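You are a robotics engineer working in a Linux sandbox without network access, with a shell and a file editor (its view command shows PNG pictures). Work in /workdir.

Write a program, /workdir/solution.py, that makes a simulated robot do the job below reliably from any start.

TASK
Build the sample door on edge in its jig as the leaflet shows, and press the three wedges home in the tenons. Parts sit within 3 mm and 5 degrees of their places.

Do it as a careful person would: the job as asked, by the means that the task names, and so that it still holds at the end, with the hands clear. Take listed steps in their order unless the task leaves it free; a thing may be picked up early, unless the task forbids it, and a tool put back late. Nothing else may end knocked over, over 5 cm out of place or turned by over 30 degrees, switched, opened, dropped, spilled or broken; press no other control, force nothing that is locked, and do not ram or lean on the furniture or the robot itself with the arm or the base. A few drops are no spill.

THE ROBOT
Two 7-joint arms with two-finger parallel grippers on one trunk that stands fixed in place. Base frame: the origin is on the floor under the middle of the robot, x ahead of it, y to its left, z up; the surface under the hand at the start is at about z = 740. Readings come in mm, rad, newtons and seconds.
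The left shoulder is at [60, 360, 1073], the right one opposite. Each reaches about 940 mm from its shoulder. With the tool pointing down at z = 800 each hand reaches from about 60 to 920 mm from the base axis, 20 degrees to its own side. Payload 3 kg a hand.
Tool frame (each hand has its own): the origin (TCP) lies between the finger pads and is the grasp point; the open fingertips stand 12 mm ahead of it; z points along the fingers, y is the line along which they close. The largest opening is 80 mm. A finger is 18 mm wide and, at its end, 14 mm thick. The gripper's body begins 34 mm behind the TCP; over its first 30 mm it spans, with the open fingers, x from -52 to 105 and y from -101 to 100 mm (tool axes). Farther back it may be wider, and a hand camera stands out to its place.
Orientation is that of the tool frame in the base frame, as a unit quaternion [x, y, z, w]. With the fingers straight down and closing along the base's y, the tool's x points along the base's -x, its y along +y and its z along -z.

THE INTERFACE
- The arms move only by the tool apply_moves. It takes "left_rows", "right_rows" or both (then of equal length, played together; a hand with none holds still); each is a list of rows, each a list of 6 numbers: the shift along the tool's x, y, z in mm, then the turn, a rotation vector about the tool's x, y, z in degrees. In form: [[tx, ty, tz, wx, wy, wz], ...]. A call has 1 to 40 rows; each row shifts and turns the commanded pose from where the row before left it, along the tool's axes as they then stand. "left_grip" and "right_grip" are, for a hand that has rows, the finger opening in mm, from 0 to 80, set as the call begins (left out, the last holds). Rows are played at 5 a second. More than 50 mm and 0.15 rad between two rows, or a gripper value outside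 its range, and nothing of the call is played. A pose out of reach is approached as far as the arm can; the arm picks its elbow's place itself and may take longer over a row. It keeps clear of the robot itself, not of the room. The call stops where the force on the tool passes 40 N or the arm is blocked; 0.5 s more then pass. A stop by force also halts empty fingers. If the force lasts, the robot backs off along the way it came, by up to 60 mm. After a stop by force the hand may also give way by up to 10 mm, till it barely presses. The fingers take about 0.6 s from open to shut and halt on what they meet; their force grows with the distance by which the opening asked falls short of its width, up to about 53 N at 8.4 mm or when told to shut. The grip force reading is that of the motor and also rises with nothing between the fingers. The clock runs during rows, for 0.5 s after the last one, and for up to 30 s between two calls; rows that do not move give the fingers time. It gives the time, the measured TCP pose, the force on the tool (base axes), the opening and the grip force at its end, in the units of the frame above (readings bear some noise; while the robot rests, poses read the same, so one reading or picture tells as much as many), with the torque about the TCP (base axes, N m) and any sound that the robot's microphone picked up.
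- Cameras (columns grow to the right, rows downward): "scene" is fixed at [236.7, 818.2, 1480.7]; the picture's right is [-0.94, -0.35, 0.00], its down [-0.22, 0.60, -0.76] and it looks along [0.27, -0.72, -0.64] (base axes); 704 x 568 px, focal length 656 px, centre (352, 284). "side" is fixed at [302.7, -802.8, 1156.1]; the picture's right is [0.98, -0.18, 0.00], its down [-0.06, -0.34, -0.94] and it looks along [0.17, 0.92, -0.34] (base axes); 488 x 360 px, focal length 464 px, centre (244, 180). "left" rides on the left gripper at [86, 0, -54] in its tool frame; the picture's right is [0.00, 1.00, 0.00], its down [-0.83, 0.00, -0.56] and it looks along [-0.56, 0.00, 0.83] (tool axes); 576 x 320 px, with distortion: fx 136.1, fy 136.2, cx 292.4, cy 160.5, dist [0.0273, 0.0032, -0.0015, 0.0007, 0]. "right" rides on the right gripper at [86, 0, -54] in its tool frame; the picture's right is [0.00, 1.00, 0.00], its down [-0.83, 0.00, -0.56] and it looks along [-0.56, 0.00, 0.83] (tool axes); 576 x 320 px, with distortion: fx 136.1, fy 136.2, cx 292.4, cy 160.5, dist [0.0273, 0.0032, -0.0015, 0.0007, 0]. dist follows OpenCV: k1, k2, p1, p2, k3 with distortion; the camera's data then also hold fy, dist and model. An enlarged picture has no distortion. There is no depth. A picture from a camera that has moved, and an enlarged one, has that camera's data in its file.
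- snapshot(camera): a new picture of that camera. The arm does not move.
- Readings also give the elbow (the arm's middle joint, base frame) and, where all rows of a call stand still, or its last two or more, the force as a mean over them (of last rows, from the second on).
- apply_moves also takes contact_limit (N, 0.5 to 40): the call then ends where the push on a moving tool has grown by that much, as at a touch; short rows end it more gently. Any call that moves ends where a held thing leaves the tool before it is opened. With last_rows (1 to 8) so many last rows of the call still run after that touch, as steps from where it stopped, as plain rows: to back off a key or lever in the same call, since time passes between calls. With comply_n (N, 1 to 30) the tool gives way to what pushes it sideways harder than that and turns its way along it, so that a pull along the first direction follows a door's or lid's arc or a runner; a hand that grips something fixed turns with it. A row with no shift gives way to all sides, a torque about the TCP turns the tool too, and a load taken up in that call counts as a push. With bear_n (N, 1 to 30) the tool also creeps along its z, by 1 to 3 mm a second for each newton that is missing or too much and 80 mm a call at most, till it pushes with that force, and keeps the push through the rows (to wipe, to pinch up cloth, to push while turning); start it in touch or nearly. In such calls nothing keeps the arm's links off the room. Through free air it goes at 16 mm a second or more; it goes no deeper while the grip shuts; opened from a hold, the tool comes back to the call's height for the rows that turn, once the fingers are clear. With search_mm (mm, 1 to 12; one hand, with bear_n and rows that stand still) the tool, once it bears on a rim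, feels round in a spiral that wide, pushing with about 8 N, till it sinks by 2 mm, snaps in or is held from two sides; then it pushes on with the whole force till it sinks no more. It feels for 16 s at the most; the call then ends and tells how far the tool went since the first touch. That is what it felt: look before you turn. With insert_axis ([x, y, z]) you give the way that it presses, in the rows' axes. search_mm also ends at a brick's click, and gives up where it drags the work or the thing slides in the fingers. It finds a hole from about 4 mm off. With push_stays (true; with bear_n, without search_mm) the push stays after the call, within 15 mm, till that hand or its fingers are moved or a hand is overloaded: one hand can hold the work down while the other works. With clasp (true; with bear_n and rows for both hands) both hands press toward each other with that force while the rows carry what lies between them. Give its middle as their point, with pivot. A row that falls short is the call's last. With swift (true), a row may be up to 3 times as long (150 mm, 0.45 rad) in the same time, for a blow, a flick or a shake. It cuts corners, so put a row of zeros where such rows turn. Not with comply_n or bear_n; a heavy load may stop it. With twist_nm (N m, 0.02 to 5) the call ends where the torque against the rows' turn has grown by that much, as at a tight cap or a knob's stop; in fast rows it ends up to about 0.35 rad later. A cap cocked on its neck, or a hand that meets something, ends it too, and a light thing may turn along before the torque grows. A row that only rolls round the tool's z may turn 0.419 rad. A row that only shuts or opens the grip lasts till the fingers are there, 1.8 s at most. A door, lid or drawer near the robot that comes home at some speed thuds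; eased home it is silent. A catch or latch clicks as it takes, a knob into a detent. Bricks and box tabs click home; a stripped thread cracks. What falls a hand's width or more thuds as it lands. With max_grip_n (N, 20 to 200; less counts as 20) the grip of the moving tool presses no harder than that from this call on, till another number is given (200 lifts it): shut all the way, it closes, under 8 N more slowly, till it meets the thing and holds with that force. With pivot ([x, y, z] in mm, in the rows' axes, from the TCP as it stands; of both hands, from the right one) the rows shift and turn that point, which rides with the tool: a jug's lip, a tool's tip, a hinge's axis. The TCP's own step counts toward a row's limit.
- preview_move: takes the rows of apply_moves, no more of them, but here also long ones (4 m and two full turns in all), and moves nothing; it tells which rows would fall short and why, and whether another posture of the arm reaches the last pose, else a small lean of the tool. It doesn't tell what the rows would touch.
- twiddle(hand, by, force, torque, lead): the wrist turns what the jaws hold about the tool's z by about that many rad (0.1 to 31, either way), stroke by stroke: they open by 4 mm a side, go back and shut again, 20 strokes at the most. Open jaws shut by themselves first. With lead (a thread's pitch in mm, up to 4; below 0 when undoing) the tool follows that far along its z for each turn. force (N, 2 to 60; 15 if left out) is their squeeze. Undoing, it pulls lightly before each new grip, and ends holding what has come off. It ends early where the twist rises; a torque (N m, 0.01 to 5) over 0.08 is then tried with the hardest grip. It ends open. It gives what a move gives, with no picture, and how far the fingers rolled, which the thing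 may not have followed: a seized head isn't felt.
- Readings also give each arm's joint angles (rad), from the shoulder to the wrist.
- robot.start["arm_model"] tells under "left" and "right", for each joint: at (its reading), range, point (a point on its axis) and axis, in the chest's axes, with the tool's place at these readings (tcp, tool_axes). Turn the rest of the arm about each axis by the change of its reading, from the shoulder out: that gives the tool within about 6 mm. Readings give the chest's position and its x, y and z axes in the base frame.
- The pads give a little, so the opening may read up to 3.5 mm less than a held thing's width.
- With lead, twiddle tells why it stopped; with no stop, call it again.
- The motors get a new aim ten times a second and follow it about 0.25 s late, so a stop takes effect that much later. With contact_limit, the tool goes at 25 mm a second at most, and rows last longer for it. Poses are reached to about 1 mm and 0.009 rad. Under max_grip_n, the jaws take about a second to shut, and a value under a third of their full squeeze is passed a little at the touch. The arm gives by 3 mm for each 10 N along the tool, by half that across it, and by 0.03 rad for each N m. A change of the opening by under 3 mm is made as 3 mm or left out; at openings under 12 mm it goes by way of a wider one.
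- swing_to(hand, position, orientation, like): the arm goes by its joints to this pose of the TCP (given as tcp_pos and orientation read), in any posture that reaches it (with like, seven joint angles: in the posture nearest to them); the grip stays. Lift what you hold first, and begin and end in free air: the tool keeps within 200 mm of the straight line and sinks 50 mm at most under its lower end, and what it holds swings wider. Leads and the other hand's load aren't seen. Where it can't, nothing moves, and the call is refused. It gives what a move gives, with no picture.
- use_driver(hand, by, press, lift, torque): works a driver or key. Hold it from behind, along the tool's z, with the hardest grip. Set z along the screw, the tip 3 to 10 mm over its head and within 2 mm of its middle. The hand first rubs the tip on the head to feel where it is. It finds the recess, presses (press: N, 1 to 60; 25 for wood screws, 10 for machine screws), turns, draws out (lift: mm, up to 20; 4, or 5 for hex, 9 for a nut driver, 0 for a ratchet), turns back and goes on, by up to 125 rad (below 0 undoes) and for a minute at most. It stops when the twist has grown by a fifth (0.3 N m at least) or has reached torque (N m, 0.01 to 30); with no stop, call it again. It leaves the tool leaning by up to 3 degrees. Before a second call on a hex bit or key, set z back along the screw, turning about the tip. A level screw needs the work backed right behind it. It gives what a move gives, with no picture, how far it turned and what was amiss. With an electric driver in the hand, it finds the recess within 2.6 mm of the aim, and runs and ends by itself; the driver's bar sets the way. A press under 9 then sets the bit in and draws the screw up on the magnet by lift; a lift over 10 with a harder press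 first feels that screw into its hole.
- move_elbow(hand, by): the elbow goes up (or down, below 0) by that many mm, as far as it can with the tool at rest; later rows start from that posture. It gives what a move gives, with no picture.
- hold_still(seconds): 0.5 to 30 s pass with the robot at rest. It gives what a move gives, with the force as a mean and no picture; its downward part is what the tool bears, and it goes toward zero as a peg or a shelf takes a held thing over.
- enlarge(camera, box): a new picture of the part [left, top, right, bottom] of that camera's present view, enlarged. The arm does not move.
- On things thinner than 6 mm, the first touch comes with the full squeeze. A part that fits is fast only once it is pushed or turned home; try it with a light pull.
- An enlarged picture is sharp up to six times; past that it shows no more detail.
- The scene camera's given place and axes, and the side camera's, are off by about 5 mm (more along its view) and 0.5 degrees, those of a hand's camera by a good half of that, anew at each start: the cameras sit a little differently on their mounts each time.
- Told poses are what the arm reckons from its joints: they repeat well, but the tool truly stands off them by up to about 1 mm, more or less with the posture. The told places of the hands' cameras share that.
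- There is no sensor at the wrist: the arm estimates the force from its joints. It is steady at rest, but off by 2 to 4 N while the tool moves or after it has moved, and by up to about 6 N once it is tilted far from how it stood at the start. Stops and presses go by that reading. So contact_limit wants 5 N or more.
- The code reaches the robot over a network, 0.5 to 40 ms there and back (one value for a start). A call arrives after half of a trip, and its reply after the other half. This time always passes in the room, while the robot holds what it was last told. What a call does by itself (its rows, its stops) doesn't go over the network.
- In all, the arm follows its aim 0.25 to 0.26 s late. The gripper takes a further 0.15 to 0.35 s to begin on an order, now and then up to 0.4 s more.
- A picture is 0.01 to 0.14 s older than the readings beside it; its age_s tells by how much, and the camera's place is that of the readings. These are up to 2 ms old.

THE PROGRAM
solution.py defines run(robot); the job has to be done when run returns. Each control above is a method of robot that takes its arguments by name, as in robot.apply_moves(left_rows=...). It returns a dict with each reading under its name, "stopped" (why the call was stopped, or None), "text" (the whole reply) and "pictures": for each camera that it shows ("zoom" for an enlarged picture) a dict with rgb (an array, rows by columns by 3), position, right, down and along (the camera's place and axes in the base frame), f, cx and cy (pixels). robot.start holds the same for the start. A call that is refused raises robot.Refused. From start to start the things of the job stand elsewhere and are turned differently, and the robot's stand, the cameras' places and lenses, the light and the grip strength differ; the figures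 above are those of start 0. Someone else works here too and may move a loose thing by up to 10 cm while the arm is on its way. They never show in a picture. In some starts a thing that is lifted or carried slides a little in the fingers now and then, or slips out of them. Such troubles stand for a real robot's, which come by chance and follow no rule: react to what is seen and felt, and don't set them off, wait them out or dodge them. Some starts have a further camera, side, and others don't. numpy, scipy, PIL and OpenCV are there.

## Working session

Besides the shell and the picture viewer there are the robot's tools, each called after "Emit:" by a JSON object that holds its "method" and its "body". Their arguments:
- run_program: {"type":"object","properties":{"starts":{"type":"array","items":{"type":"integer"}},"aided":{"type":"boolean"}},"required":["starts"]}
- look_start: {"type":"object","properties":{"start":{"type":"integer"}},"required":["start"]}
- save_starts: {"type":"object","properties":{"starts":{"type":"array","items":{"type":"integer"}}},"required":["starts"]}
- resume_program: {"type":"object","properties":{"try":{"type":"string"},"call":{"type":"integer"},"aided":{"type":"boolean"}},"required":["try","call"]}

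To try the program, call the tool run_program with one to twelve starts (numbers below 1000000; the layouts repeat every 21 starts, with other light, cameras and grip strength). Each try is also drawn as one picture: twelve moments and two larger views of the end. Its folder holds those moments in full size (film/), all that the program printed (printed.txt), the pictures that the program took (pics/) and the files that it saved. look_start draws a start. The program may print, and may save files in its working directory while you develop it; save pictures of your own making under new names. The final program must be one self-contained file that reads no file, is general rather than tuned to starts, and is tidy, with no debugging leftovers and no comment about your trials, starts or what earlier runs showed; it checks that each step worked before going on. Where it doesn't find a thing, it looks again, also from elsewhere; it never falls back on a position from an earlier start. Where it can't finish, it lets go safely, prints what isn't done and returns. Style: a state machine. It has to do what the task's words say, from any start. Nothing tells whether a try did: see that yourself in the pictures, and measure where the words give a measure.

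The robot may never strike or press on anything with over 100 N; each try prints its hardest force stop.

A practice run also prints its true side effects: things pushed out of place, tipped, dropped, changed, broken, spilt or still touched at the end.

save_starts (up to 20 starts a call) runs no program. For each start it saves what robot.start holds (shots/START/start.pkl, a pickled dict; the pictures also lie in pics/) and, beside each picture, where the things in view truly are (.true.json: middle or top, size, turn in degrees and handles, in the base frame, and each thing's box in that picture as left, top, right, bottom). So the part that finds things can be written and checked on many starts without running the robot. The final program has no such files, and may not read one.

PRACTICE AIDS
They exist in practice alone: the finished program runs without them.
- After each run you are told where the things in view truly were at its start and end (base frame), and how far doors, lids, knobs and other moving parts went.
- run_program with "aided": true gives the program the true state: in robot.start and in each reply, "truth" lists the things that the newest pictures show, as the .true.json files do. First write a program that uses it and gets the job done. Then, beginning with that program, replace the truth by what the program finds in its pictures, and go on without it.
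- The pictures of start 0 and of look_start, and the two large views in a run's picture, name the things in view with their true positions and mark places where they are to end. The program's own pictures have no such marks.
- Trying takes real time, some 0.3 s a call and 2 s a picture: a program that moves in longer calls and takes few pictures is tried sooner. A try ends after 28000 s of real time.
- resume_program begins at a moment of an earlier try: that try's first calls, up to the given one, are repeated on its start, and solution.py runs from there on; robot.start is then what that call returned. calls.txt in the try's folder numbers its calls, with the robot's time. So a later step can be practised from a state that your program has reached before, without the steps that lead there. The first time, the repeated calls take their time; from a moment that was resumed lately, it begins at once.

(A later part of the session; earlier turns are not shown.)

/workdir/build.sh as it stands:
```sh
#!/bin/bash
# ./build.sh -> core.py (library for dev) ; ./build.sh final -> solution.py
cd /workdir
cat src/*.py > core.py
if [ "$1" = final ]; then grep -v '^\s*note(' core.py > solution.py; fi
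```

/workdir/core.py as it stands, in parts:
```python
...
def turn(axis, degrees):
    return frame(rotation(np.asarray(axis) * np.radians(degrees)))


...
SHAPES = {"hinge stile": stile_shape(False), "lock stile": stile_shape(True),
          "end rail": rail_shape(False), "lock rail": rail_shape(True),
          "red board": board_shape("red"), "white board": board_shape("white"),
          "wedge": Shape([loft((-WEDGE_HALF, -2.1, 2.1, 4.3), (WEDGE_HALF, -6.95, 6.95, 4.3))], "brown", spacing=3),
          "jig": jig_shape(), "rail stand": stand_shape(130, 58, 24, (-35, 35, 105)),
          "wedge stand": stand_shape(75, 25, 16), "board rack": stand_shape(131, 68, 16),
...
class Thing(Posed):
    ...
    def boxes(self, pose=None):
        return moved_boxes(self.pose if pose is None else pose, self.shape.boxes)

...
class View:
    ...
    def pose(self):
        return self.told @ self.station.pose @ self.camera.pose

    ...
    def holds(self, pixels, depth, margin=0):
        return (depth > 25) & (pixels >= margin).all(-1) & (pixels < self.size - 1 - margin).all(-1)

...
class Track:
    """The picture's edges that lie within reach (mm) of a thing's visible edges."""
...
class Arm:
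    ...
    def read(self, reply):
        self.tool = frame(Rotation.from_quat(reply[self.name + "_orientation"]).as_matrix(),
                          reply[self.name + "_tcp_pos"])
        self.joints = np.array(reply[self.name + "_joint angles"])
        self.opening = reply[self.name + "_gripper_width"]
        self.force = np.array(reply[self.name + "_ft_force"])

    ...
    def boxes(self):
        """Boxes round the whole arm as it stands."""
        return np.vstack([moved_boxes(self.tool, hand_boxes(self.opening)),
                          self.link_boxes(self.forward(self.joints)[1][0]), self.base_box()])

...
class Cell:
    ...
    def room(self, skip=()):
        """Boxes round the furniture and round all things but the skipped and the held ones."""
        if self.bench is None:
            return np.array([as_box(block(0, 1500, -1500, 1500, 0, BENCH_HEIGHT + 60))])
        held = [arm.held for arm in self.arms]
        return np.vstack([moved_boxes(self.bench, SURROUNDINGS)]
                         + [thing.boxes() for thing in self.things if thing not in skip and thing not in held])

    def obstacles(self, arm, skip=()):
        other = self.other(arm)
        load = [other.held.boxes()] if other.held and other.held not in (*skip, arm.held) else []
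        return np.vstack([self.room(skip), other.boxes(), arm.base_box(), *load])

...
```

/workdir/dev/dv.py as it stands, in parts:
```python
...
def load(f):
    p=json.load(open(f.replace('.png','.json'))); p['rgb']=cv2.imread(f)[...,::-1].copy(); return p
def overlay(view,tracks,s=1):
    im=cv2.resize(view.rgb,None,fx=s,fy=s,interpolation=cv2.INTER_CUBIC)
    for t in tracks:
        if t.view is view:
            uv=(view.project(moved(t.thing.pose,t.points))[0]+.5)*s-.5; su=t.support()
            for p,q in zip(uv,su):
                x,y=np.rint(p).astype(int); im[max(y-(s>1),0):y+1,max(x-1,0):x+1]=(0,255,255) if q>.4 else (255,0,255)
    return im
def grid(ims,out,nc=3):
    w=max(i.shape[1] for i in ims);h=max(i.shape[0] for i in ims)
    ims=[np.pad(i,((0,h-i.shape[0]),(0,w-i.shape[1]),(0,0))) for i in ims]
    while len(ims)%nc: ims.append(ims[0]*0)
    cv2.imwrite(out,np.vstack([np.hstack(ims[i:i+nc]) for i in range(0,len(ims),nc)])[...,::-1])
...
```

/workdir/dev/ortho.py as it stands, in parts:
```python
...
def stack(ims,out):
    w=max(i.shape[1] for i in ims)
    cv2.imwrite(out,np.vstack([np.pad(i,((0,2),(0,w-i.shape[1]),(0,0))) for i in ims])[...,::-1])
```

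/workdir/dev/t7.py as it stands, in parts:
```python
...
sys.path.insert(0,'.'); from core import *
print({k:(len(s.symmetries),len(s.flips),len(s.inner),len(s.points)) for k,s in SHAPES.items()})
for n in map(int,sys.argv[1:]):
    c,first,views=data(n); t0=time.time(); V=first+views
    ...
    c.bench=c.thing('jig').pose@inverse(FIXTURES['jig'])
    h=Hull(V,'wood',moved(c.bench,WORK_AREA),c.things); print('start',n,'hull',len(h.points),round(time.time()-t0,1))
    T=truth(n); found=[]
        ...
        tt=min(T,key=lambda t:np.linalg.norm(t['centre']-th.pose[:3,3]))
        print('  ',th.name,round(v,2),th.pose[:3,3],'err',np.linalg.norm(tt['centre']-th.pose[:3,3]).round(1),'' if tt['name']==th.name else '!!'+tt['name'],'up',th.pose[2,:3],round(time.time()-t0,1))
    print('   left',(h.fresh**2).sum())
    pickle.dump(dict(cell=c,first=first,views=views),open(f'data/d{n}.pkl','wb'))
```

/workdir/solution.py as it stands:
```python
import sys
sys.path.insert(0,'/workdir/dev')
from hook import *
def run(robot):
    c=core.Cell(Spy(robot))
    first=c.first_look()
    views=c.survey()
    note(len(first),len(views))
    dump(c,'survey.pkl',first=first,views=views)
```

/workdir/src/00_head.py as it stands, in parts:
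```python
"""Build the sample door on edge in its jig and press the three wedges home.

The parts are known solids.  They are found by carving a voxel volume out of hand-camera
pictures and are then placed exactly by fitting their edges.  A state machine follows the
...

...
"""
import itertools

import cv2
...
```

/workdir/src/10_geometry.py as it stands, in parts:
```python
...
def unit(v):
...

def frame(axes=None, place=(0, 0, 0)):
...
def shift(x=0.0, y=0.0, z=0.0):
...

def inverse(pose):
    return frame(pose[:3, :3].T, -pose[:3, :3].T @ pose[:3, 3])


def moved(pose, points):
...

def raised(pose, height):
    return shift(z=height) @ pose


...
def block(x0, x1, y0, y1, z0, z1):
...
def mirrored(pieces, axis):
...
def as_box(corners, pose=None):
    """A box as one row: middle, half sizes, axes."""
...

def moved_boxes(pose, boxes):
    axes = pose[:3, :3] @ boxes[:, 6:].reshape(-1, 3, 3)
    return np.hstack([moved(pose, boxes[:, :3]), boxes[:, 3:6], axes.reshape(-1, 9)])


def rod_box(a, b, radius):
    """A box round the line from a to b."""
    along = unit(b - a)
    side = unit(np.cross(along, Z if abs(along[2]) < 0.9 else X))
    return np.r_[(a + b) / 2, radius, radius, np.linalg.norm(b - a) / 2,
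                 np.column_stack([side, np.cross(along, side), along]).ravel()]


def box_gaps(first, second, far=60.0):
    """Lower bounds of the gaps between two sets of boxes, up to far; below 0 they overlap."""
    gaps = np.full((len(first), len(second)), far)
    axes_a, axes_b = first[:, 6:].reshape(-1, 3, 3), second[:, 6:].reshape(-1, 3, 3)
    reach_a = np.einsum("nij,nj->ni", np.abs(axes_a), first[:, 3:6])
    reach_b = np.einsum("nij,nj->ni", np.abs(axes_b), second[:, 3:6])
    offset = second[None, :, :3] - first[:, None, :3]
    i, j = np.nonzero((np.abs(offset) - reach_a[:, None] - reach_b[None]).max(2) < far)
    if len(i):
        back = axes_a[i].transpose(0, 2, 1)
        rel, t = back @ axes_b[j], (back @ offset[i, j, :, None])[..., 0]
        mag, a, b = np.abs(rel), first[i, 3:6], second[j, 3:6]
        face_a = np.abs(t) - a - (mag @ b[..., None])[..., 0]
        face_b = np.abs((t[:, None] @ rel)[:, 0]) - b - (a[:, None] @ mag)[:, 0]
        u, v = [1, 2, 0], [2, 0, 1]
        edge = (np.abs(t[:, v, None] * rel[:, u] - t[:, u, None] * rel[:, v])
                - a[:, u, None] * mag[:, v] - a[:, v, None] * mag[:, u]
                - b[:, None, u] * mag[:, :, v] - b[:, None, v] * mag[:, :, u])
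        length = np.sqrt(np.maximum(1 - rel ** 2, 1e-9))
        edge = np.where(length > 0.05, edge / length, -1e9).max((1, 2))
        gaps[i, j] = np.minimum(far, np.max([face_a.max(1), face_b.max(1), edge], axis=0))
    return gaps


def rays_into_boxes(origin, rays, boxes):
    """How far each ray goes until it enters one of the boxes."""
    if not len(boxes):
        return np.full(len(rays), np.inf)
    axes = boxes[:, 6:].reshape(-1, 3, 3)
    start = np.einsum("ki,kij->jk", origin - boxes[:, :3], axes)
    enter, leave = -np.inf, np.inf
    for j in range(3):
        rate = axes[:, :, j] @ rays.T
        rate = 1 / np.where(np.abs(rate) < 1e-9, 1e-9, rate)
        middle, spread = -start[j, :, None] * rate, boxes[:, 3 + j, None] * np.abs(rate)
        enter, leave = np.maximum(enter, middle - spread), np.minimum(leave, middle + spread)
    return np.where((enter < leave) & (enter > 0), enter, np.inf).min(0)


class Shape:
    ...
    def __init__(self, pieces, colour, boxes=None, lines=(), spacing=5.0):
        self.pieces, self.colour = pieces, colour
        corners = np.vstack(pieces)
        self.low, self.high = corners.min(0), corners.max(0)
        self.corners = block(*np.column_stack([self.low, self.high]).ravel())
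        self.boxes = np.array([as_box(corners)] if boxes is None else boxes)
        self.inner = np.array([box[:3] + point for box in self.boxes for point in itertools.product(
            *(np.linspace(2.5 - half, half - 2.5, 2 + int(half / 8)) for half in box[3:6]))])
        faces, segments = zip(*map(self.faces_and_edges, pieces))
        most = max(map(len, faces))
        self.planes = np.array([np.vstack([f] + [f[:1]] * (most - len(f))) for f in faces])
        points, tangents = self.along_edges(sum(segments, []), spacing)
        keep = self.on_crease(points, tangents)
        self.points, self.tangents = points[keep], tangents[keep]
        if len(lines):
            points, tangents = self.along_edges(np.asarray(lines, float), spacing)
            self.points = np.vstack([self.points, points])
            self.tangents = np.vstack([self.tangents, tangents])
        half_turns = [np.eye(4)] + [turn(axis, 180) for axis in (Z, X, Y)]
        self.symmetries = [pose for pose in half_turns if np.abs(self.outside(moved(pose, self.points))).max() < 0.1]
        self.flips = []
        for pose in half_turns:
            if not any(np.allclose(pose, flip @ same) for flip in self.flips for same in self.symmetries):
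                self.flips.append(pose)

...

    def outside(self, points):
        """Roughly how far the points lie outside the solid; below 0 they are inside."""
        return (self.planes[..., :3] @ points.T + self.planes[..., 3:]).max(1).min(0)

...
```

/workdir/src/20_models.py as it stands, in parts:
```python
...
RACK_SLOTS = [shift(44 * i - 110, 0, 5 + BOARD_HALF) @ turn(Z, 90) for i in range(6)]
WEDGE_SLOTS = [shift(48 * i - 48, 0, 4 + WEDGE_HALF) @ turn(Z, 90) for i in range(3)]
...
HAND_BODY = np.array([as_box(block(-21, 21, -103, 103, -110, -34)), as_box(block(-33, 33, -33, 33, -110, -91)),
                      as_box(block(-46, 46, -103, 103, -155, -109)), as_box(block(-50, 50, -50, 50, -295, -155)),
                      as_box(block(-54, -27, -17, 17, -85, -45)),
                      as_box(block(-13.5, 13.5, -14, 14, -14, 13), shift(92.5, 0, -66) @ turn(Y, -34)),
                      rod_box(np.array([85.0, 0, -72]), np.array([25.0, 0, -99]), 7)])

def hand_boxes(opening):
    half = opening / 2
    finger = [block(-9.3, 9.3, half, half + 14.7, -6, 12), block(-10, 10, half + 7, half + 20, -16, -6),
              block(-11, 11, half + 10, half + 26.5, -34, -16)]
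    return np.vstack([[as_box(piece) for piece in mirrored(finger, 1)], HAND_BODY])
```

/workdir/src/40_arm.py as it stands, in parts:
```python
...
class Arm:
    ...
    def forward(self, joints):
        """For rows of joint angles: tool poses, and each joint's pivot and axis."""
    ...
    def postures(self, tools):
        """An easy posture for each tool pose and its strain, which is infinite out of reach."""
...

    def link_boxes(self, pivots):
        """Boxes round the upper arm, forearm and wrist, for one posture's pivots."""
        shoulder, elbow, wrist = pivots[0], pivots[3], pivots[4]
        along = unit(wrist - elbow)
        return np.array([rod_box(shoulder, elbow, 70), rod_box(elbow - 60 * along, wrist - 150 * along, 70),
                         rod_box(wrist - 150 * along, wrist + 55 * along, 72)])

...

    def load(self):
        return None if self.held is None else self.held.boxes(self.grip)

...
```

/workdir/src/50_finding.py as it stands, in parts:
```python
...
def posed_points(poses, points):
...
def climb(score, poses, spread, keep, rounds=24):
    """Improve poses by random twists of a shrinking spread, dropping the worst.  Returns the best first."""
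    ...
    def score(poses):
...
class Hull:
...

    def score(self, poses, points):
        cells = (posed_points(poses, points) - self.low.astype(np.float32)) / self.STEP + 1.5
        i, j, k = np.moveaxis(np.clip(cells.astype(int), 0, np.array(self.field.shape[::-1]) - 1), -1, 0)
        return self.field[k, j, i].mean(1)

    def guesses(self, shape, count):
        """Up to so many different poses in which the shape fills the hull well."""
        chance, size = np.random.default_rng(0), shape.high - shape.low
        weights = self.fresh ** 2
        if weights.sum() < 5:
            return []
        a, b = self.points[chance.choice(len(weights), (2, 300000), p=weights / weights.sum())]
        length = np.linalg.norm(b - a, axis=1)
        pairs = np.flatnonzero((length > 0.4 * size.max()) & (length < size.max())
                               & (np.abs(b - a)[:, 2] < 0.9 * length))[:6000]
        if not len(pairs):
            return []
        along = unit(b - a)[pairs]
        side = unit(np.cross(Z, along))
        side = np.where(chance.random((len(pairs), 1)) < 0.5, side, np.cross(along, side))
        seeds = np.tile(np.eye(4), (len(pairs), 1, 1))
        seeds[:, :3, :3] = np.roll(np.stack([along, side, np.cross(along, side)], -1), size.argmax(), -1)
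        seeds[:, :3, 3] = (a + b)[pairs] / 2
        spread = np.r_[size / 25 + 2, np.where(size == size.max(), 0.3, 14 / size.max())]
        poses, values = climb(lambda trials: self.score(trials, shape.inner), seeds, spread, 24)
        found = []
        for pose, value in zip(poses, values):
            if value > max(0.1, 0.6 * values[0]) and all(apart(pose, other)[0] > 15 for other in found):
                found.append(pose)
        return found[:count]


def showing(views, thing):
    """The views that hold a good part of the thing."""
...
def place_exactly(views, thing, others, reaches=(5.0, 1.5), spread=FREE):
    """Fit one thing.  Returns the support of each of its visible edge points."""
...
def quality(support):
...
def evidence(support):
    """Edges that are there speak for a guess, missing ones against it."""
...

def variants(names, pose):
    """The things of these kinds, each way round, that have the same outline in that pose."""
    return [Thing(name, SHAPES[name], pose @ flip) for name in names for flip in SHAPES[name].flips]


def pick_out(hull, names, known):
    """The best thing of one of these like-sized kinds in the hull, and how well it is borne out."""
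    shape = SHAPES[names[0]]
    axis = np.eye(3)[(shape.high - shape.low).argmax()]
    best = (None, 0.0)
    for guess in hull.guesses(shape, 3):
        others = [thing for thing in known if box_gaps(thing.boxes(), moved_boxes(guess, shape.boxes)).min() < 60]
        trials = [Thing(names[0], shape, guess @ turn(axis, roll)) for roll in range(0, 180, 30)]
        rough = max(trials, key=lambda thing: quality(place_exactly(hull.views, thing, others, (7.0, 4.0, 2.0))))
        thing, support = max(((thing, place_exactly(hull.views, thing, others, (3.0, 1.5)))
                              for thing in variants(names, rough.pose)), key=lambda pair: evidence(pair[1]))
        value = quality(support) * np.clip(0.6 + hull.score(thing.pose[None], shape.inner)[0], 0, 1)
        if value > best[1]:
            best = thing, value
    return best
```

```bash
cd /workdir && python3 - <<'EOF'
s=open('/workdir/src/10_geometry.py').read()
s=s.replace('''        self.inner = np.array([box[:3] + point for box in self.boxes for point in itertools.product(
            *(np.linspace(2.5 - half, half - 2.5, 2 + int(half / 8)) for half in box[3:6]))])
''','')
s=s.replace('''    def outside(self, points):
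''','''    def lattice(self, margin):
        """Points that fill the shape's boxes, grown by the margin."""
        return np.array([box[:3] + point for box in self.boxes for point in itertools.product(
            *(np.linspace(-half, half, 2 + int(half / 9)) for half in box[3:6] + margin))])

    def outside(self, points):
''')
s=s.replace('''def moved_boxes(pose, boxes):
    axes = pose[:3, :3] @ boxes[:, 6:].reshape(-1, 3, 3)
    return np.hstack([moved(pose, boxes[:, :3]), boxes[:, 3:6], axes.reshape(-1, 9)])
''','''def moved_boxes(pose, boxes):
    """The boxes as seen from outside the pose; for a stack of poses, a stack of such sets."""
    axes, place = pose[..., None, :3, :3], pose[..., None, :3, 3]
    middles = (axes @ boxes[..., :3, None])[..., 0] + place
    turned = (axes @ boxes[..., 6:].reshape(*boxes.shape[:-1], 3, 3)).reshape(*middles.shape[:-1], 9)
    return np.concatenate([middles, np.broadcast_to(boxes[..., 3:6], middles.shape), turned], -1)
''')
s=s.replace('''def rays_into_boxes(''','''def least_gaps(sets, obstacles, far=60.0):
    """For each set in a stack of sets of boxes, its least gap to the obstacles."""
    parts = np.array_split(sets, 1 + sets[..., 0].size // 3000)
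    gaps = [box_gaps(part.reshape(-1, 15), obstacles, far).min(1, initial=far) for part in parts]
    return np.concatenate(gaps).reshape(sets.shape[:2]).min(1)


def rays_into_boxes(''')
s=s.replace('''def inverse(pose):
    return frame(pose[:3, :3].T, -pose[:3, :3].T @ pose[:3, 3])
''','''def inverse(pose):
    return np.linalg.inv(pose)
''')
s=s.replace('''def raised(pose, height):
    return shift(z=height) @ pose
''','''def offset(poses, vectors):
    """The pose, or stack of poses, shifted by these vectors."""
    poses = np.array(poses, float)
    poses[..., :3, 3] += vectors
    return poses


def raised(poses, height):
    return offset(poses, np.multiply.outer(height, Z))
''')
s=s.replace('''    offset = second[None, :, :3] - first[:, None, :3]
    i, j = np.nonzero((np.abs(offset) - reach_a[:, None] - reach_b[None]).max(2) < far)''','''    span = second[None, :, :3] - first[:, None, :3]
    i, j = np.nonzero((np.abs(span) - reach_a[:, None] - reach_b[None]).max(2) < far)''').replace("(back @ offset[i, j, :, None])","(back @ span[i, j, :, None])")
open('/workdir/src/10_geometry.py','w').write(s)

s=open('/workdir/src/50_finding.py').read()
s=s.replace('''    def score(self, poses, points):
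        cells = (posed_points(poses, points) - self.low.astype(np.float32)) / self.STEP + 1.5
        i, j, k = np.moveaxis(np.clip(cells.astype(int), 0, np.array(self.field.shape[::-1]) - 1), -1, 0)
        return self.field[k, j, i].mean(1)
''','''    def values(self, poses, points):
        cells = (posed_points(poses, points) - self.low.astype(np.float32)) / self.STEP + 1.5
        i, j, k = np.moveaxis(np.clip(cells.astype(int), 0, np.array(self.field.shape[::-1]) - 1), -1, 0)
        return self.field[k, j, i]
''')
s=s.replace('''        poses, values = climb(lambda trials: self.score(trials, shape.inner), seeds, spread, 24)
''','''        inner, shell = shape.lattice(-2.5), shape.lattice(7.0)
        shell = shell[shape.outside(shell) > 6]
        poses, values = climb(lambda trials: self.values(trials, inner).mean(1)
                              - 0.7 * np.maximum(self.values(trials, shell), 0).mean(1), seeds, spread, 40)
''')
s=s.replace("if value > max(0.1, 0.6 * values[0])","if value > max(0.05, 0.5 * values[0])")
s=s.replace("hull.score(thing.pose[None], shape.inner)[0]","hull.values(thing.pose[None], shape.lattice(-2.5)).mean()")
s=s.replace("hull.guesses(shape, 3)","hull.guesses(shape, 5)")
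s=s.replace('''        thing, support = max(((thing, place_exactly(hull.views, thing, others, (3.0, 1.5)))
                              for thing in variants(names, rough.pose)), key=lambda pair: evidence(pair[1]))
''','''        fits = [(thing, place_exactly(hull.views, thing, others, (3.0, 1.5))) for thing in variants(names, rough.pose)]
        thing, support = max(fits, key=lambda pair: evidence(pair[1]) * (1 + 0.08 * pair[0].pose[2, 2]))
''')
s=s.replace('''            best = thing, value
    return best''','''            best = thing, value
        if value > 0.68:
            break
    return best''')
open('/workdir/src/50_finding.py','w').write(s)
s=open('/workdir/dev/t7.py').read()
s=s.replace("print({k:(len(s.symmetries),len(s.flips),len(s.inner),len(s.points)) for k,s in SHAPES.items()})\n","")
s=s.replace("    print('   left',(h.fresh**2).sum())\n","")
s=s.replace("th.pose[:3,3],'err'","'err'").replace(",'up',th.pose[2,:3],round(time.time()-t0,1))",",end=';')").replace("    pickle.dump","    print(round(time.time()-t0,1));pickle.dump").replace("print('start',n,'hull',len(h.points),round(time.time()-t0,1))","print(n,end=':')")
open('/workdir/dev/t7.py','w').write(s)
EOF
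./build.sh; export OMP_NUM_THREADS=1 OPENBLAS_NUM_THREADS=1; (python3 dev/t7.py 0 1 2 3 4 8 11 > /tmp/a.txt &  python3 dev/t7.py 12 13 14 15 17 19 > /tmp/b.txt; wait); cat /tmp/a.txt /tmp/b.txt
```

```text
0:   hinge stile 0.82 err 0.9 ;   lock stile 0.83 err 1.1 ;   lock rail 0.77 err 1.3 ;   end rail 0.69 err 0.5 ;   end rail 0.76 err 0.9 ;12.5
1:   hinge stile 0.67 err 1.5 ;   lock stile 0.74 err 1.8 ;   end rail 0.75 err 1.6 ;   lock rail 0.7 err 0.7 ;   end rail 0.74 err 1.0 ;12.9
2:   hinge stile 0.7 err 0.8 ;   lock stile 0.57 err 1.9 ;   end rail 0.77 err 1.0 ;   end rail 0.71 err 0.3 ;   lock rail 0.4 err 18.9 ;15.6
3:   hinge stile 0.77 err 1.2 ;   lock stile 0.78 err 1.0 ;   end rail 0.7 err 1.2 ;   end rail 0.71 err 1.4 ;   end rail 0.7 err 1.4 !!lock rail;12.4
4:   hinge stile 0.81 err 1.0 ;   lock stile 0.79 err 1.7 ;   lock rail 0.7 err 1.3 ;   end rail 0.76 err 1.7 ;   lock rail 0.78 err 1.8 !!end rail;12.5
8:   hinge stile 0.83 err 0.7 ;   lock stile 0.76 err 0.8 ;   lock rail 0.7 err 1.1 !!end rail;   lock rail 0.78 err 0.9 !!end rail;   end rail 0.75 err 1.1 !!lock rail;11.3
11:   hinge stile 0.8 err 1.6 ;   lock stile 0.77 err 1.3 ;   end rail 0.7 err 0.7 ;   lock rail 0.77 err 1.8 ;   lock rail 0.78 err 2.0 !!end rail;11.1
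12:   hinge stile 0.8 err 1.0 ;   lock stile 0.79 err 1.6 ;   lock rail 0.78 err 1.0 ;   end rail 0.73 err 0.6 ;   end rail 0.66 err 0.5 ;13.3
13:   hinge stile 0.75 err 0.8 ;   lock stile 0.77 err 0.6 ;   end rail 0.75 err 0.9 ;   end rail 0.76 err 1.1 !!lock rail;   end rail 0.67 err 1.1 ;16.0
14:   hinge stile 0.72 err 0.5 ;   lock stile 0.78 err 0.6 ;   lock rail 0.71 err 1.2 ;   end rail 0.79 err 1.2 ;   end rail 0.78 err 0.4 ;15.5
15:   hinge stile 0.72 err 1.3 ;   lock stile 0.67 err 1.0 ;   end rail 0.72 err 1.3 ;   end rail 0.66 err 1.2 ;   lock rail 0.68 err 1.4 ;13.6
17:   hinge stile 0.8 err 0.3 ;   lock stile 0.81 err 0.9 ;   end rail 0.8 err 0.8 ;   lock rail 0.8 err 0.5 ;   end rail 0.75 err 0.9 ;12.0
19:   hinge stile 0.8 err 1.3 ;   lock stile 0.76 err 0.5 ;   end rail 0.72 err 2.2 ;   end rail 0.67 err 1.3 ;   lock rail 0.66 err 0.7 ;14.6
```

```bash
cd /workdir && cat > dev/t8.py <<'EOF'
exec(open('dev/dv.py').read())
sys.path.insert(0,'.'); from core import *
d=pickle.load(open(f'data/d{sys.argv[1]}.pkl','rb')); c=d['cell']; V=d['first']+d['views']
parts=[t for t in c.things if t.shape.colour=='wood']
th=parts[int(sys.argv[2])]
for t in parts: print(t.name,t.pose[:3,3],t.pose[2,:3])
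vs=sorted(showing(V,th),key=lambda v:-v.f/np.linalg.norm(v.pose[:3,3]-th.pose[:3,3]))[:9]
tr=[Track(v,t,c.things,1.5) for v in vs for t in parts]
grid([overlay(v,[t for t in tr if t.count]) for v in vs],'pics/m0.png',3)
EOF
python3 dev/t8.py 2 4
```

```text
hinge stile [506.   -80.56 757.47] [0. 0. 1.]
lock stile [ 468.69 -148.72  757.51] [-0.  -0.1  1. ]
end rail [383.36 108.49 750.49] [-0.  1.  0.]
end rail [714.89 218.04 750.67] [-0.01  1.   -0.  ]
lock rail [ 507.11 -109.6   786.63] [0.01 1.   0.  ]
```

View /workdir/pics/m0.png

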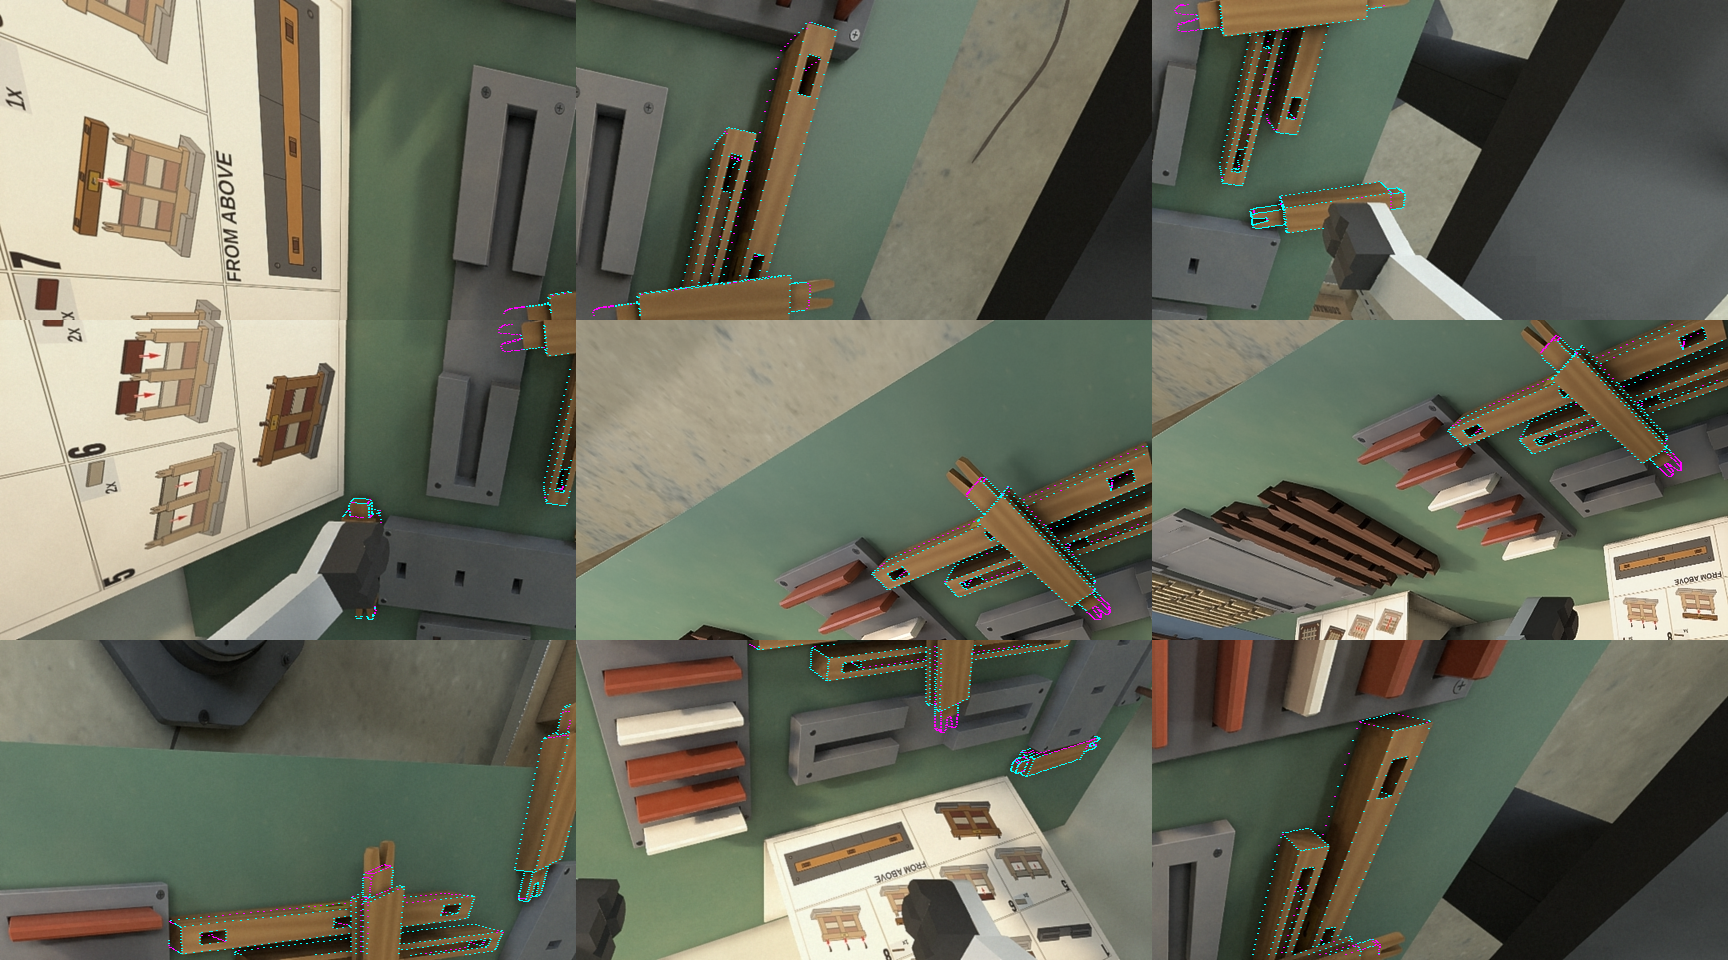

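```bash
cd /workdir && python3 - <<'EOF'
s=open('/workdir/src/50_finding.py').read()
s=s[:s.index('def variants')]+'''def variants(names, pose):
    """The things of these kinds, each way round, whose bodies have the same outline in that pose."""
    middle = shift(*SHAPES[names[0]].boxes[0, :3])
    return [Thing(name, SHAPES[name], pose @ middle @ flip @ inverse(middle))
            for name in names for flip in SHAPES[name].flips]


def pick_out(hull, names, known):
    """The best thing of one of these like-sized kinds in the hull, and how well it is borne out."""
    shape = SHAPES[names[0]]
    long = (shape.high - shape.low).argmax()
    best = (None, 0.0)
    for guess in hull.guesses(shape, 5):
        others = [thing for thing in known if box_gaps(thing.boxes(), moved_boxes(guess, shape.boxes)).min() < 60]
        level = np.degrees(np.arctan2(guess[2, long - 1], guess[2, long - 2]))
        trials = [Thing(names[0], shape, guess @ turn(np.eye(3)[long], level + roll)) for roll in range(0, 180, 30)]
        rough = max(trials, key=lambda thing: quality(place_exactly(hull.views, thing, others, (7.0, 4.0, 2.0))))
        fits = [(thing, place_exactly(hull.views, thing, others, (3.0, 1.5))) for thing in variants(names, rough.pose)]
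        thing, support = max(fits, key=lambda pair: evidence(pair[1]) * (1 + 0.08 * pair[0].pose[2, 2]))
        value = quality(support) * np.clip(0.6 + hull.values(thing.pose[None], shape.lattice(-2.5)).mean(), 0, 1)
        if value > best[1]:
            best = thing, value
        if value > 0.66:
            break
    return best
'''
open('/workdir/src/50_finding.py','w').write(s)
EOF
./build.sh; export OMP_NUM_THREADS=1 OPENBLAS_NUM_THREADS=1; (python3 dev/t7.py 0 1 2 3 4 8 11 > /tmp/a.txt &  python3 dev/t7.py 12 13 14 15 17 19 > /tmp/b.txt; wait); cat /tmp/a.txt /tmp/b.txt | sed 's/  */ /g'
```

```text
0: hinge stile 0.82 err 0.9 ; lock stile 0.83 err 1.1 ; lock rail 0.77 err 1.3 ; end rail 0.69 err 0.5 ; end rail 0.76 err 0.9 ;12.0
1: hinge stile 0.67 err 1.5 ; lock stile 0.74 err 1.8 ; end rail 0.75 err 1.6 ; lock rail 0.7 err 0.7 ; end rail 0.74 err 1.0 ;12.3
2: hinge stile 0.7 err 0.8 ; lock stile 0.57 err 1.9 ; end rail 0.77 err 1.0 ; end rail 0.71 err 0.4 ; lock rail 0.58 err 0.4 ;14.6
3: hinge stile 0.77 err 1.2 ; lock stile 0.78 err 1.0 ; end rail 0.7 err 1.2 ; end rail 0.71 err 1.4 ; lock rail 0.7 err 1.4 ;12.4
4: hinge stile 0.81 err 1.0 ; lock stile 0.79 err 1.7 ; lock rail 0.69 err 1.3 ; end rail 0.76 err 1.7 ; lock rail 0.77 err 1.8 !!end rail;12.2
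8: hinge stile 0.83 err 0.7 ; lock stile 0.76 err 0.8 ; lock rail 0.7 err 1.1 !!end rail; end rail 0.78 err 0.9 ; lock rail 0.75 err 1.1 ;12.1
11: hinge stile 0.8 err 1.6 ; lock stile 0.77 err 1.3 ; end rail 0.7 err 0.7 ; lock rail 0.76 err 1.8 ; lock rail 0.78 err 2.0 !!end rail;13.6
12: hinge stile 0.8 err 1.0 ; lock stile 0.79 err 1.6 ; lock rail 0.78 err 1.0 ; end rail 0.73 err 0.6 ; end rail 0.65 err 0.5 ;12.3
13: hinge stile 0.75 err 0.8 ; lock stile 0.77 err 0.6 ; end rail 0.67 err 1.1 ; end rail 0.75 err 0.9 ; end rail 0.76 err 1.1 !!lock rail;13.2
14: hinge stile 0.72 err 0.5 ; lock stile 0.78 err 0.6 ; lock rail 0.71 err 1.2 ; end rail 0.79 err 1.2 ; end rail 0.78 err 0.4 ;14.4
15: hinge stile 0.72 err 1.4 ; lock stile 0.67 err 1.0 ; end rail 0.72 err 1.3 ; end rail 0.66 err 1.2 ; lock rail 0.68 err 1.4 ;14.5
17: hinge stile 0.8 err 0.3 ; lock stile 0.81 err 0.9 ; end rail 0.8 err 0.8 ; lock rail 0.8 err 0.5 ; end rail 0.75 err 0.9 ;12.8
19: hinge stile 0.8 err 1.3 ; lock stile 0.76 err 0.5 ; end rail 0.72 err 2.2 ; end rail 0.67 err 1.3 ; lock rail 0.66 err 0.7 ;14.1
```

```bash
cd /workdir && python3 - <<'EOF'
s=open('/workdir/src/20_models.py').read()
i=s.index('def hand_boxes')
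s=s[:i]+'''FINGERS = np.array([as_box(piece) for piece in mirrored(
    [block(-9.3, 9.3, 0, 14.7, -6, 12), block(-10, 10, 7, 20, -16, -6), block(-11, 11, 10, 26.5, -34, -16)], 1)])


def hand_boxes(opening):
    """Boxes round the hand at that opening; for several openings, a stack of such sets."""
    boxes = np.tile(np.vstack([FINGERS, HAND_BODY]), (*np.shape(opening), 1, 1))
    boxes[..., :len(FINGERS), 1] += np.multiply.outer(opening, np.sign(FINGERS[:, 1]) / 2)
    return boxes
'''
s=s.replace("\n\n\nFINGERS","\nFINGERS")
open('/workdir/src/20_models.py','w').write(s)
s=open('/workdir/src/40_arm.py').read()
old=s[s.index('    def link_boxes'):s.index('    def load(self)')]
new='''    def link_boxes(self, joints):
        """For rows of joint angles, boxes round the upper arm, the forearm and the wrist."""
        shoulder, elbow, wrist = self.forward(joints)[1][:, [0, 3, 4]].transpose(1, 0, 2)
        along = unit(wrist - elbow)
        return np.stack([rod_box(shoulder, elbow, 70), rod_box(elbow - 60 * along, wrist - 150 * along, 70),
                         rod_box(wrist - 150 * along, wrist + 55 * along, 72)], 1)

    def boxes(self, tool=None, joints=None):
        """Boxes round the whole arm, as it stands or in the given posture."""
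        tool, joints = (self.tool, self.joints) if tool is None else (tool, joints)
        return np.vstack([moved_boxes(tool, hand_boxes(self.opening)), self.link_boxes(joints)[0], self.base_box()])

    def base_box(self):
        return rod_box(self.pivots[0] - 340 * Z, self.pivots[0] + 70 * Z, 95)

    def gaps(self, tools, obstacles, opening=None, load=None, joints=None):
        """For each tool pose, the least gap from the obstacles to the hand, its load and (with joints) the links."""
        tools = np.reshape(tools, (-1, 4, 4))
        sets = [moved_boxes(tools, hand_boxes(self.opening if opening is None else opening))]
        if load is not None:
            sets.append(moved_boxes(tools, load))
        if joints is not None:
            sets.append(self.link_boxes(joints)[:, 1:])
        return least_gaps(np.concatenate(sets, 1), obstacles)

'''
s=s.replace(old,new)
open('/workdir/src/40_arm.py','w').write(s)
s=open('/workdir/src/10_geometry.py').read()
old=s[s.index('def rod_box'):s.index('def box_gaps')]
new='''def rod_box(a, b, radius):
    """A box round the line from a to b; for rows of points, rows of boxes."""
    along = unit(b - a)
    side = unit(np.cross(along, np.where(np.abs(along[..., 2:]) < 0.9, Z, X)))
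    halves = np.linalg.norm(b - a, axis=-1, keepdims=True) / 2 * Z + (radius, radius, 0)
    axes = np.stack([side, np.cross(along, side), along], -1).reshape(*along.shape[:-1], 9)
    return np.concatenate([(a + b) / 2, halves, axes], -1)


'''
s=s.replace(old,new)
open('/workdir/src/10_geometry.py','w').write(s)
s=open('/workdir/src/00_head.py').read()
s=s.replace("import itertools\n","import functools\nimport itertools\n")
open('/workdir/src/00_head.py','w').write(s)
EOF
cat > src/55_grasps.py <<'EOF'

# ---------------------------------------------------------------- grasps

# Where the fingers may pinch each family of parts: closing axis, width, places.
STILE_SITES = [(x, 0, 0) for x in (0, -20, 20, -45, 45, -70, 70, -95, 95, -115, 115, -148, 148)]
RAIL_SITES, TENON_SITES = [(0, 0, z) for z in (-57, -35, -10, 15, 38)], [(0, 0, 61), (0, 0, -80)]
SITES = {"stile": [(Y, 22, STILE_SITES + [(x, 0, 9) for x, _, _ in STILE_SITES]), (Z, 36, STILE_SITES)],
         "rail": [(X, 36, RAIL_SITES), (Y, 22, RAIL_SITES), (Y, 9, TENON_SITES), (X, 22, TENON_SITES)],
         "board": [(Y, 9, [(x, 0, z) for x in (0, -8, 8, -16, 16, -24, 24, -40, 40) for z in (-13, 13)]),
                   (Z, 43.4, [(x, 0, 0) for x in (0, -20, 20, -40, 40)])],
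         "wedge": [(Y, 8.6, [(0, 0, z) for z in (11, 0, -9)]), (X, 13.9, [(0, 0, 11)])]}
PAD = np.array([(x, 0, z) for x in np.linspace(-7.5, 7.5, 5) for z in np.linspace(-3.5, 10.5, 5)])
PAD_MIDDLE = 3.5


def family(name):
    return name.split()[-1]


def along_z(poses, distance):
    return offset(poses, poses[..., :3, 2] * distance)


class Grasps:
    """Tool poses in a part's frame, with the widths held and costs for weak or lopsided holds."""

    def __init__(self, poses, widths, costs):
        self.poses, self.widths, self.costs = np.asarray(poses), np.asarray(widths), np.asarray(costs)

    def __len__(self):
        return len(self.poses)

    def __getitem__(self, index):
        return Grasps(self.poses[index], self.widths[index], self.costs[index])


@functools.cache
def grasps_of(name):
    shape, sets = SHAPES[name], []
    for axis, width, places in SITES[family(name)]:
        across = np.roll(axis, 1)
        turns = [frame(np.column_stack([np.cross(side * axis, across), side * axis, across])) @ turn(Y, angle)
                 for side in (1, -1) for angle in range(0, 360, 15)]
        poses = np.array([shift(*place) @ pose @ shift(z=-PAD_MIDDLE - back)
                          for place in places for pose in turns for back in (0, 3.5, 7)])
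        sunk = 3.0 if name == "wedge" else 1.0
        share = np.min([(shape.outside(posed_points(poses, PAD + side * (width / 2 - sunk) * Y).reshape(-1, 3)) < 0)
                        .reshape(len(poses), -1).mean(1) for side in (1, -1)], axis=0)
        boxes = moved_boxes(poses, hand_boxes(width + 6))
        good = ((share > 0.23) & (least_gaps(boxes[:, :len(FINGERS)], shape.boxes) > 0.9)
                & (least_gaps(boxes[:, len(FINGERS):], shape.boxes) > 4))
        lever = np.linalg.norm(poses[:, :3, 3], axis=1) * (0.016 if family(name) == "stile" else 0.006)
        sets.append((poses[good], np.full(good.sum(), width), (lever ** 2 + 2.5 * (1 - share) ** 2)[good]))
    return Grasps(*map(np.concatenate, zip(*sets)))


def way_in(tools):
    """Unit vectors along which the open hand comes to a grasp: along its fingers and from above."""
    closing = tools[..., :3, 1]
    return unit(unit(closing * closing[..., 2:] - Z) + tools[..., :3, 2])


def pick_options(arm, pose, grasps, obstacles):
    """For each grasp of a part that lies in that pose: its cost, the opening to come with, the posture."""
    tools = pose @ grasps.poses
    costs, openings = np.full(len(tools), np.inf), np.zeros(len(tools))
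    left = np.flatnonzero(tools[:, 2, 2] < -0.1)
    for play, need, cost in ((13, 4, 0), (7, 3, 0.5), (3.5, 1.5, 1.5), (1.2, 0.4, 4)):
        opening = np.minimum(grasps.widths[left] + 2 * play, 80)
        boxes = moved_boxes(tools[left], hand_boxes(opening))
        body = least_gaps(boxes[:, len(FINGERS):], obstacles, 15)
        fingers = least_gaps(boxes[:, :len(FINGERS)], obstacles, 5)
        free = (body > 3) & (fingers > min(need, 1.5))
        for back in (15, 35, 60):
            before = offset(tools[left[free]], -back * way_in(tools[left[free]]))
            free[free] = arm.gaps(before, obstacles, opening[free]) > need
        costs[left[free]] = (cost + 0.1 * (15 - body) + 0.1 * (5 - fingers))[free]
        openings[left[free]] = opening[free]
        left = left[~free & (body > 3)]
    costs += grasps.costs + 1.5 * (1 + tools[:, 2, 2])
    joints, free = np.zeros((len(tools), 7)), np.flatnonzero(np.isfinite(costs))
    if len(free):
        joints[free], strain = arm.postures(tools[free])
        clear = least_gaps(arm.link_boxes(joints[free])[:, 1:], obstacles) > 5
        costs[free] += np.where(clear, strain, np.inf)
    return costs, openings, joints
EOF
./build.sh; cat > dev/t9.py <<'EOF'
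exec(open('dev/dv.py').read())
sys.path.insert(0,'.'); from core import *
for n in map(int,sys.argv[1:]):
    d=pickle.load(open(f'data/d{n}.pkl','rb')); c=d['cell']
    c.things+=[Thing('red board',SHAPES['red board'],c.thing('board rack').pose@p) for p in RACK_SLOTS]+[Thing('wedge',SHAPES['wedge'],c.thing('wedge stand').pose@p) for p in WEDGE_SLOTS]
    print(n,end=': '); t0=time.time()
    for th in c.things[5:10]+[c.things[10],c.things[15],c.things[16],c.things[18]]:
        g=grasps_of(th.name); out=[]
        for arm in c.arms:
            co,op,j=pick_options(arm,th.pose,g,np.vstack([c.room([th]),arm.base_box()]))
            i=co.argmin(); tl=th.pose@g.poses[i]
            out.append('%s%.1f/%d/%d'%(arm.name[0],co[i],np.degrees(np.arccos(-tl[2,2])),op[i]-g.widths[i]) if np.isfinite(co[i]) else '-')
        print(th.name[0]+family(th.name)[0],*out,end=' | ')
    print(round(time.time()-t0,1))
print({k:len(grasps_of(k)) for k in ('hinge stile','end rail','red board','wedge')})
EOF
export OMP_NUM_THREADS=1 OPENBLAS_NUM_THREADS=1; (python3 dev/t9.py 0 1 2 3 4 8 11 > /tmp/a.txt &  python3 dev/t9.py 12 13 14 15 17 19 > /tmp/b.txt; wait); cat /tmp/a.txt /tmp/b.txt
```

```text
0: hs l0.0/0/26 r0.0/0/26 | ls l0.1/0/26 r0.0/0/26 | lr l1.1/0/26 r0.9/0/26 | er l0.5/0/26 - | er - - | rb l0.2/0/26 r0.7/30/26 | rb l0.9/30/26 r0.2/0/26 | ww l0.5/0/26 - | ww l0.4/0/26 - | 2.2
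1: hs l0.0/0/26 r0.0/0/26 | ls l0.4/29/26 r0.2/14/26 | er l1.0/1/26 - | lr l0.1/0/26 r0.1/0/26 | er l0.7/27/26 r0.7/27/26 | rb l0.4/15/26 r0.2/0/26 | rb - r0.2/0/26 | ww l0.4/0/26 - | ww l0.4/0/26 - | 1.6
2: hs l3.3/14/26 r3.4/0/26 | ls l3.4/5/26 r3.5/16/26 | er l1.0/0/26 r0.9/0/26 | er - - | lr l0.6/0/26 r0.6/0/26 | rb l0.4/15/26 r0.6/14/26 | rb - r0.2/0/26 | ww l0.4/0/26 r0.7/15/26 | ww l0.4/0/26 r5.1/45/26 | 1.4
3: hs l0.5/14/26 r0.5/0/26 | ls l0.0/0/26 r0.0/0/26 | er - - | er - - | lr l0.9/0/26 - | rb l1.2/29/26 r0.2/0/26 | rb - r0.2/0/26 | ww l0.4/0/26 - | ww l0.4/0/26 - | 1.7
4: hs l0.0/0/26 r0.0/0/26 | ls l0.0/0/26 r0.0/0/26 | lr - - | er l0.5/0/26 r1.5/30/26 | lr - - | rb l0.2/0/26 r0.5/0/26 | rb - r0.2/0/26 | ww l0.4/0/26 - | ww l0.4/0/26 - | 1.6
8: hs l0.5/0/26 r0.5/0/26 | ls l0.4/0/26 r0.5/0/26 | lr l2.0/30/26 r0.0/0/26 | er - - | lr l0.0/0/26 r0.0/0/26 | rb l0.2/0/26 r1.9/45/26 | rb l0.4/15/26 r0.2/0/26 | ww l1.2/29/26 r0.5/15/26 | ww l0.6/14/26 r1.5/30/26 | 1.4
11: hs - - | ls l0.0/0/26 r0.0/0/26 | er l0.5/0/26 - | lr l2.9/14/26 r0.6/1/26 | lr l1.5/15/26 r0.6/0/26 | rb l0.2/0/26 r0.8/30/26 | rb l0.2/0/26 r0.2/0/26 | ww l0.6/30/26 - | ww l0.4/0/26 - | 1.6
{'hinge stile': 2000, 'end rail': 834, 'red board': 1472, 'wedge': 566}
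12: hs l0.0/0/26 r0.0/0/26 | ls l0.0/0/26 r0.0/0/26 | lr l0.5/0/26 r0.6/0/26 | er l0.9/0/26 - | er l1.4/30/26 - | rb l0.2/0/26 r0.2/0/26 | rb - r0.2/0/26 | ww l0.4/0/26 - | ww l0.4/0/26 - | 2.4
13: hs l0.0/0/26 r0.0/0/26 | ls l0.0/0/26 r0.1/15/26 | er - - | er l0.9/0/26 r0.9/0/26 | er - r4.0/32/7 | rb l1.8/45/26 r0.2/0/26 | rb - r0.2/0/26 | ww l0.4/0/26 r0.5/15/26 | ww l0.4/0/26 - | 1.9
14: hs l1.0/14/26 r1.2/14/26 | ls l0.4/14/26 r0.8/15/26 | lr l1.2/5/26 r1.1/19/26 | er - - | er l0.6/16/26 r0.6/16/26 | rb l0.2/0/26 r1.9/60/26 | rb l0.4/14/26 r0.2/0/26 | ww l1.2/29/26 r0.5/14/26 | ww l0.6/15/26 r1.5/29/26 | 1.7
15: hs l0.0/0/26 r0.0/0/26 | ls l0.0/0/26 r0.0/0/26 | er - - | er - r1.4/29/26 | lr l0.9/1/26 r0.9/1/26 | rb l0.2/0/26 r0.5/0/26 | rb l1.9/45/26 r0.2/0/26 | ww l0.4/0/26 - | ww l0.4/0/26 - | 1.9
17: hs - - | ls l0.3/0/26 r0.4/15/26 | er l1.4/14/26 r0.6/0/26 | lr l0.5/0/26 r0.6/0/26 | er l2.9/0/7 - | rb l0.2/0/26 r0.3/0/26 | rb l1.9/15/26 r0.2/0/26 | ww l0.4/0/26 - | ww l0.4/0/26 - | 1.5
19: hs l0.2/14/26 r0.2/14/26 | ls l0.0/0/26 r0.0/0/26 | er l0.5/0/26 - | er - - | lr l0.0/3/26 r0.2/15/26 | rb l0.2/0/26 r0.2/0/26 | rb - r0.2/0/26 | ww l0.4/0/26 - | ww l0.4/0/26 - | 1.8
{'hinge stile': 2000, 'end rail': 834, 'red board': 1472, 'wedge': 566}
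```

```bash
cd /workdir && cat >> dev/dv.py <<'EOF'
def topmap(c,extra=(),title='',s=0.55):
    from core import moved,block,BENCH_TOP
    W,H=int(1000*s),int(700*s); im=np.full((H,W,3),30,np.uint8); o=c.bench[:3,3]
    def px(p): return np.rint(np.c_[(520-(p[:,1]-o[1]))*s,(360-(p[:,0]-o[0]))*s]).astype(np.int32)
    def poly(p,col,fill=True):
        h=cv2.convexHull(px(p))
        if fill: cv2.fillConvexPoly(im,h,col)
        cv2.polylines(im,[h],True,(0,0,0) if fill else col,1)
    poly(moved(c.bench,BENCH_TOP),(50,90,60))
    for t in sorted(c.things,key=lambda t:t.pose[2,3]):
        col={'wood':(220,150,60),'grey':(120,120,130),'white':(230,230,230),'red':(190,60,50),'brown':(110,70,40)}[t.shape.colour]
        for p in t.shape.pieces: poly(moved(t.pose,p),col)
        if t.shape.colour=='wood': cv2.putText(im,'%d'%(t.pose[2,3]-740),tuple(px(t.pose[None,:3,3])[0]+(4,-8)),0,.4,(255,255,0),1)
    for b in extra:
        poly(b[:3]+block(-b[3],b[3],-b[4],b[4],-b[5],b[5])@b[6:].reshape(3,3).T,(0,255,255),False)
    cv2.putText(im,title,(4,16),0,.55,(255,255,255),1)
    return im
EOF
cat > dev/t10.py <<'EOF'
exec(open('dev/dv.py').read())
sys.path.insert(0,'.'); from core import *
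ims=[]
for n in (0,2,3,4,8,11,13,14,15,17,19,1):
    c=pickle.load(open(f'data/d{n}.pkl','rb'))['cell']
    ims.append(topmap(c,title=f'{n} jig {c.bench[:2,3].round()}'))
grid(ims,'pics/m0.png',3)
EOF
python3 dev/t10.py
```

```text
(no output)
```

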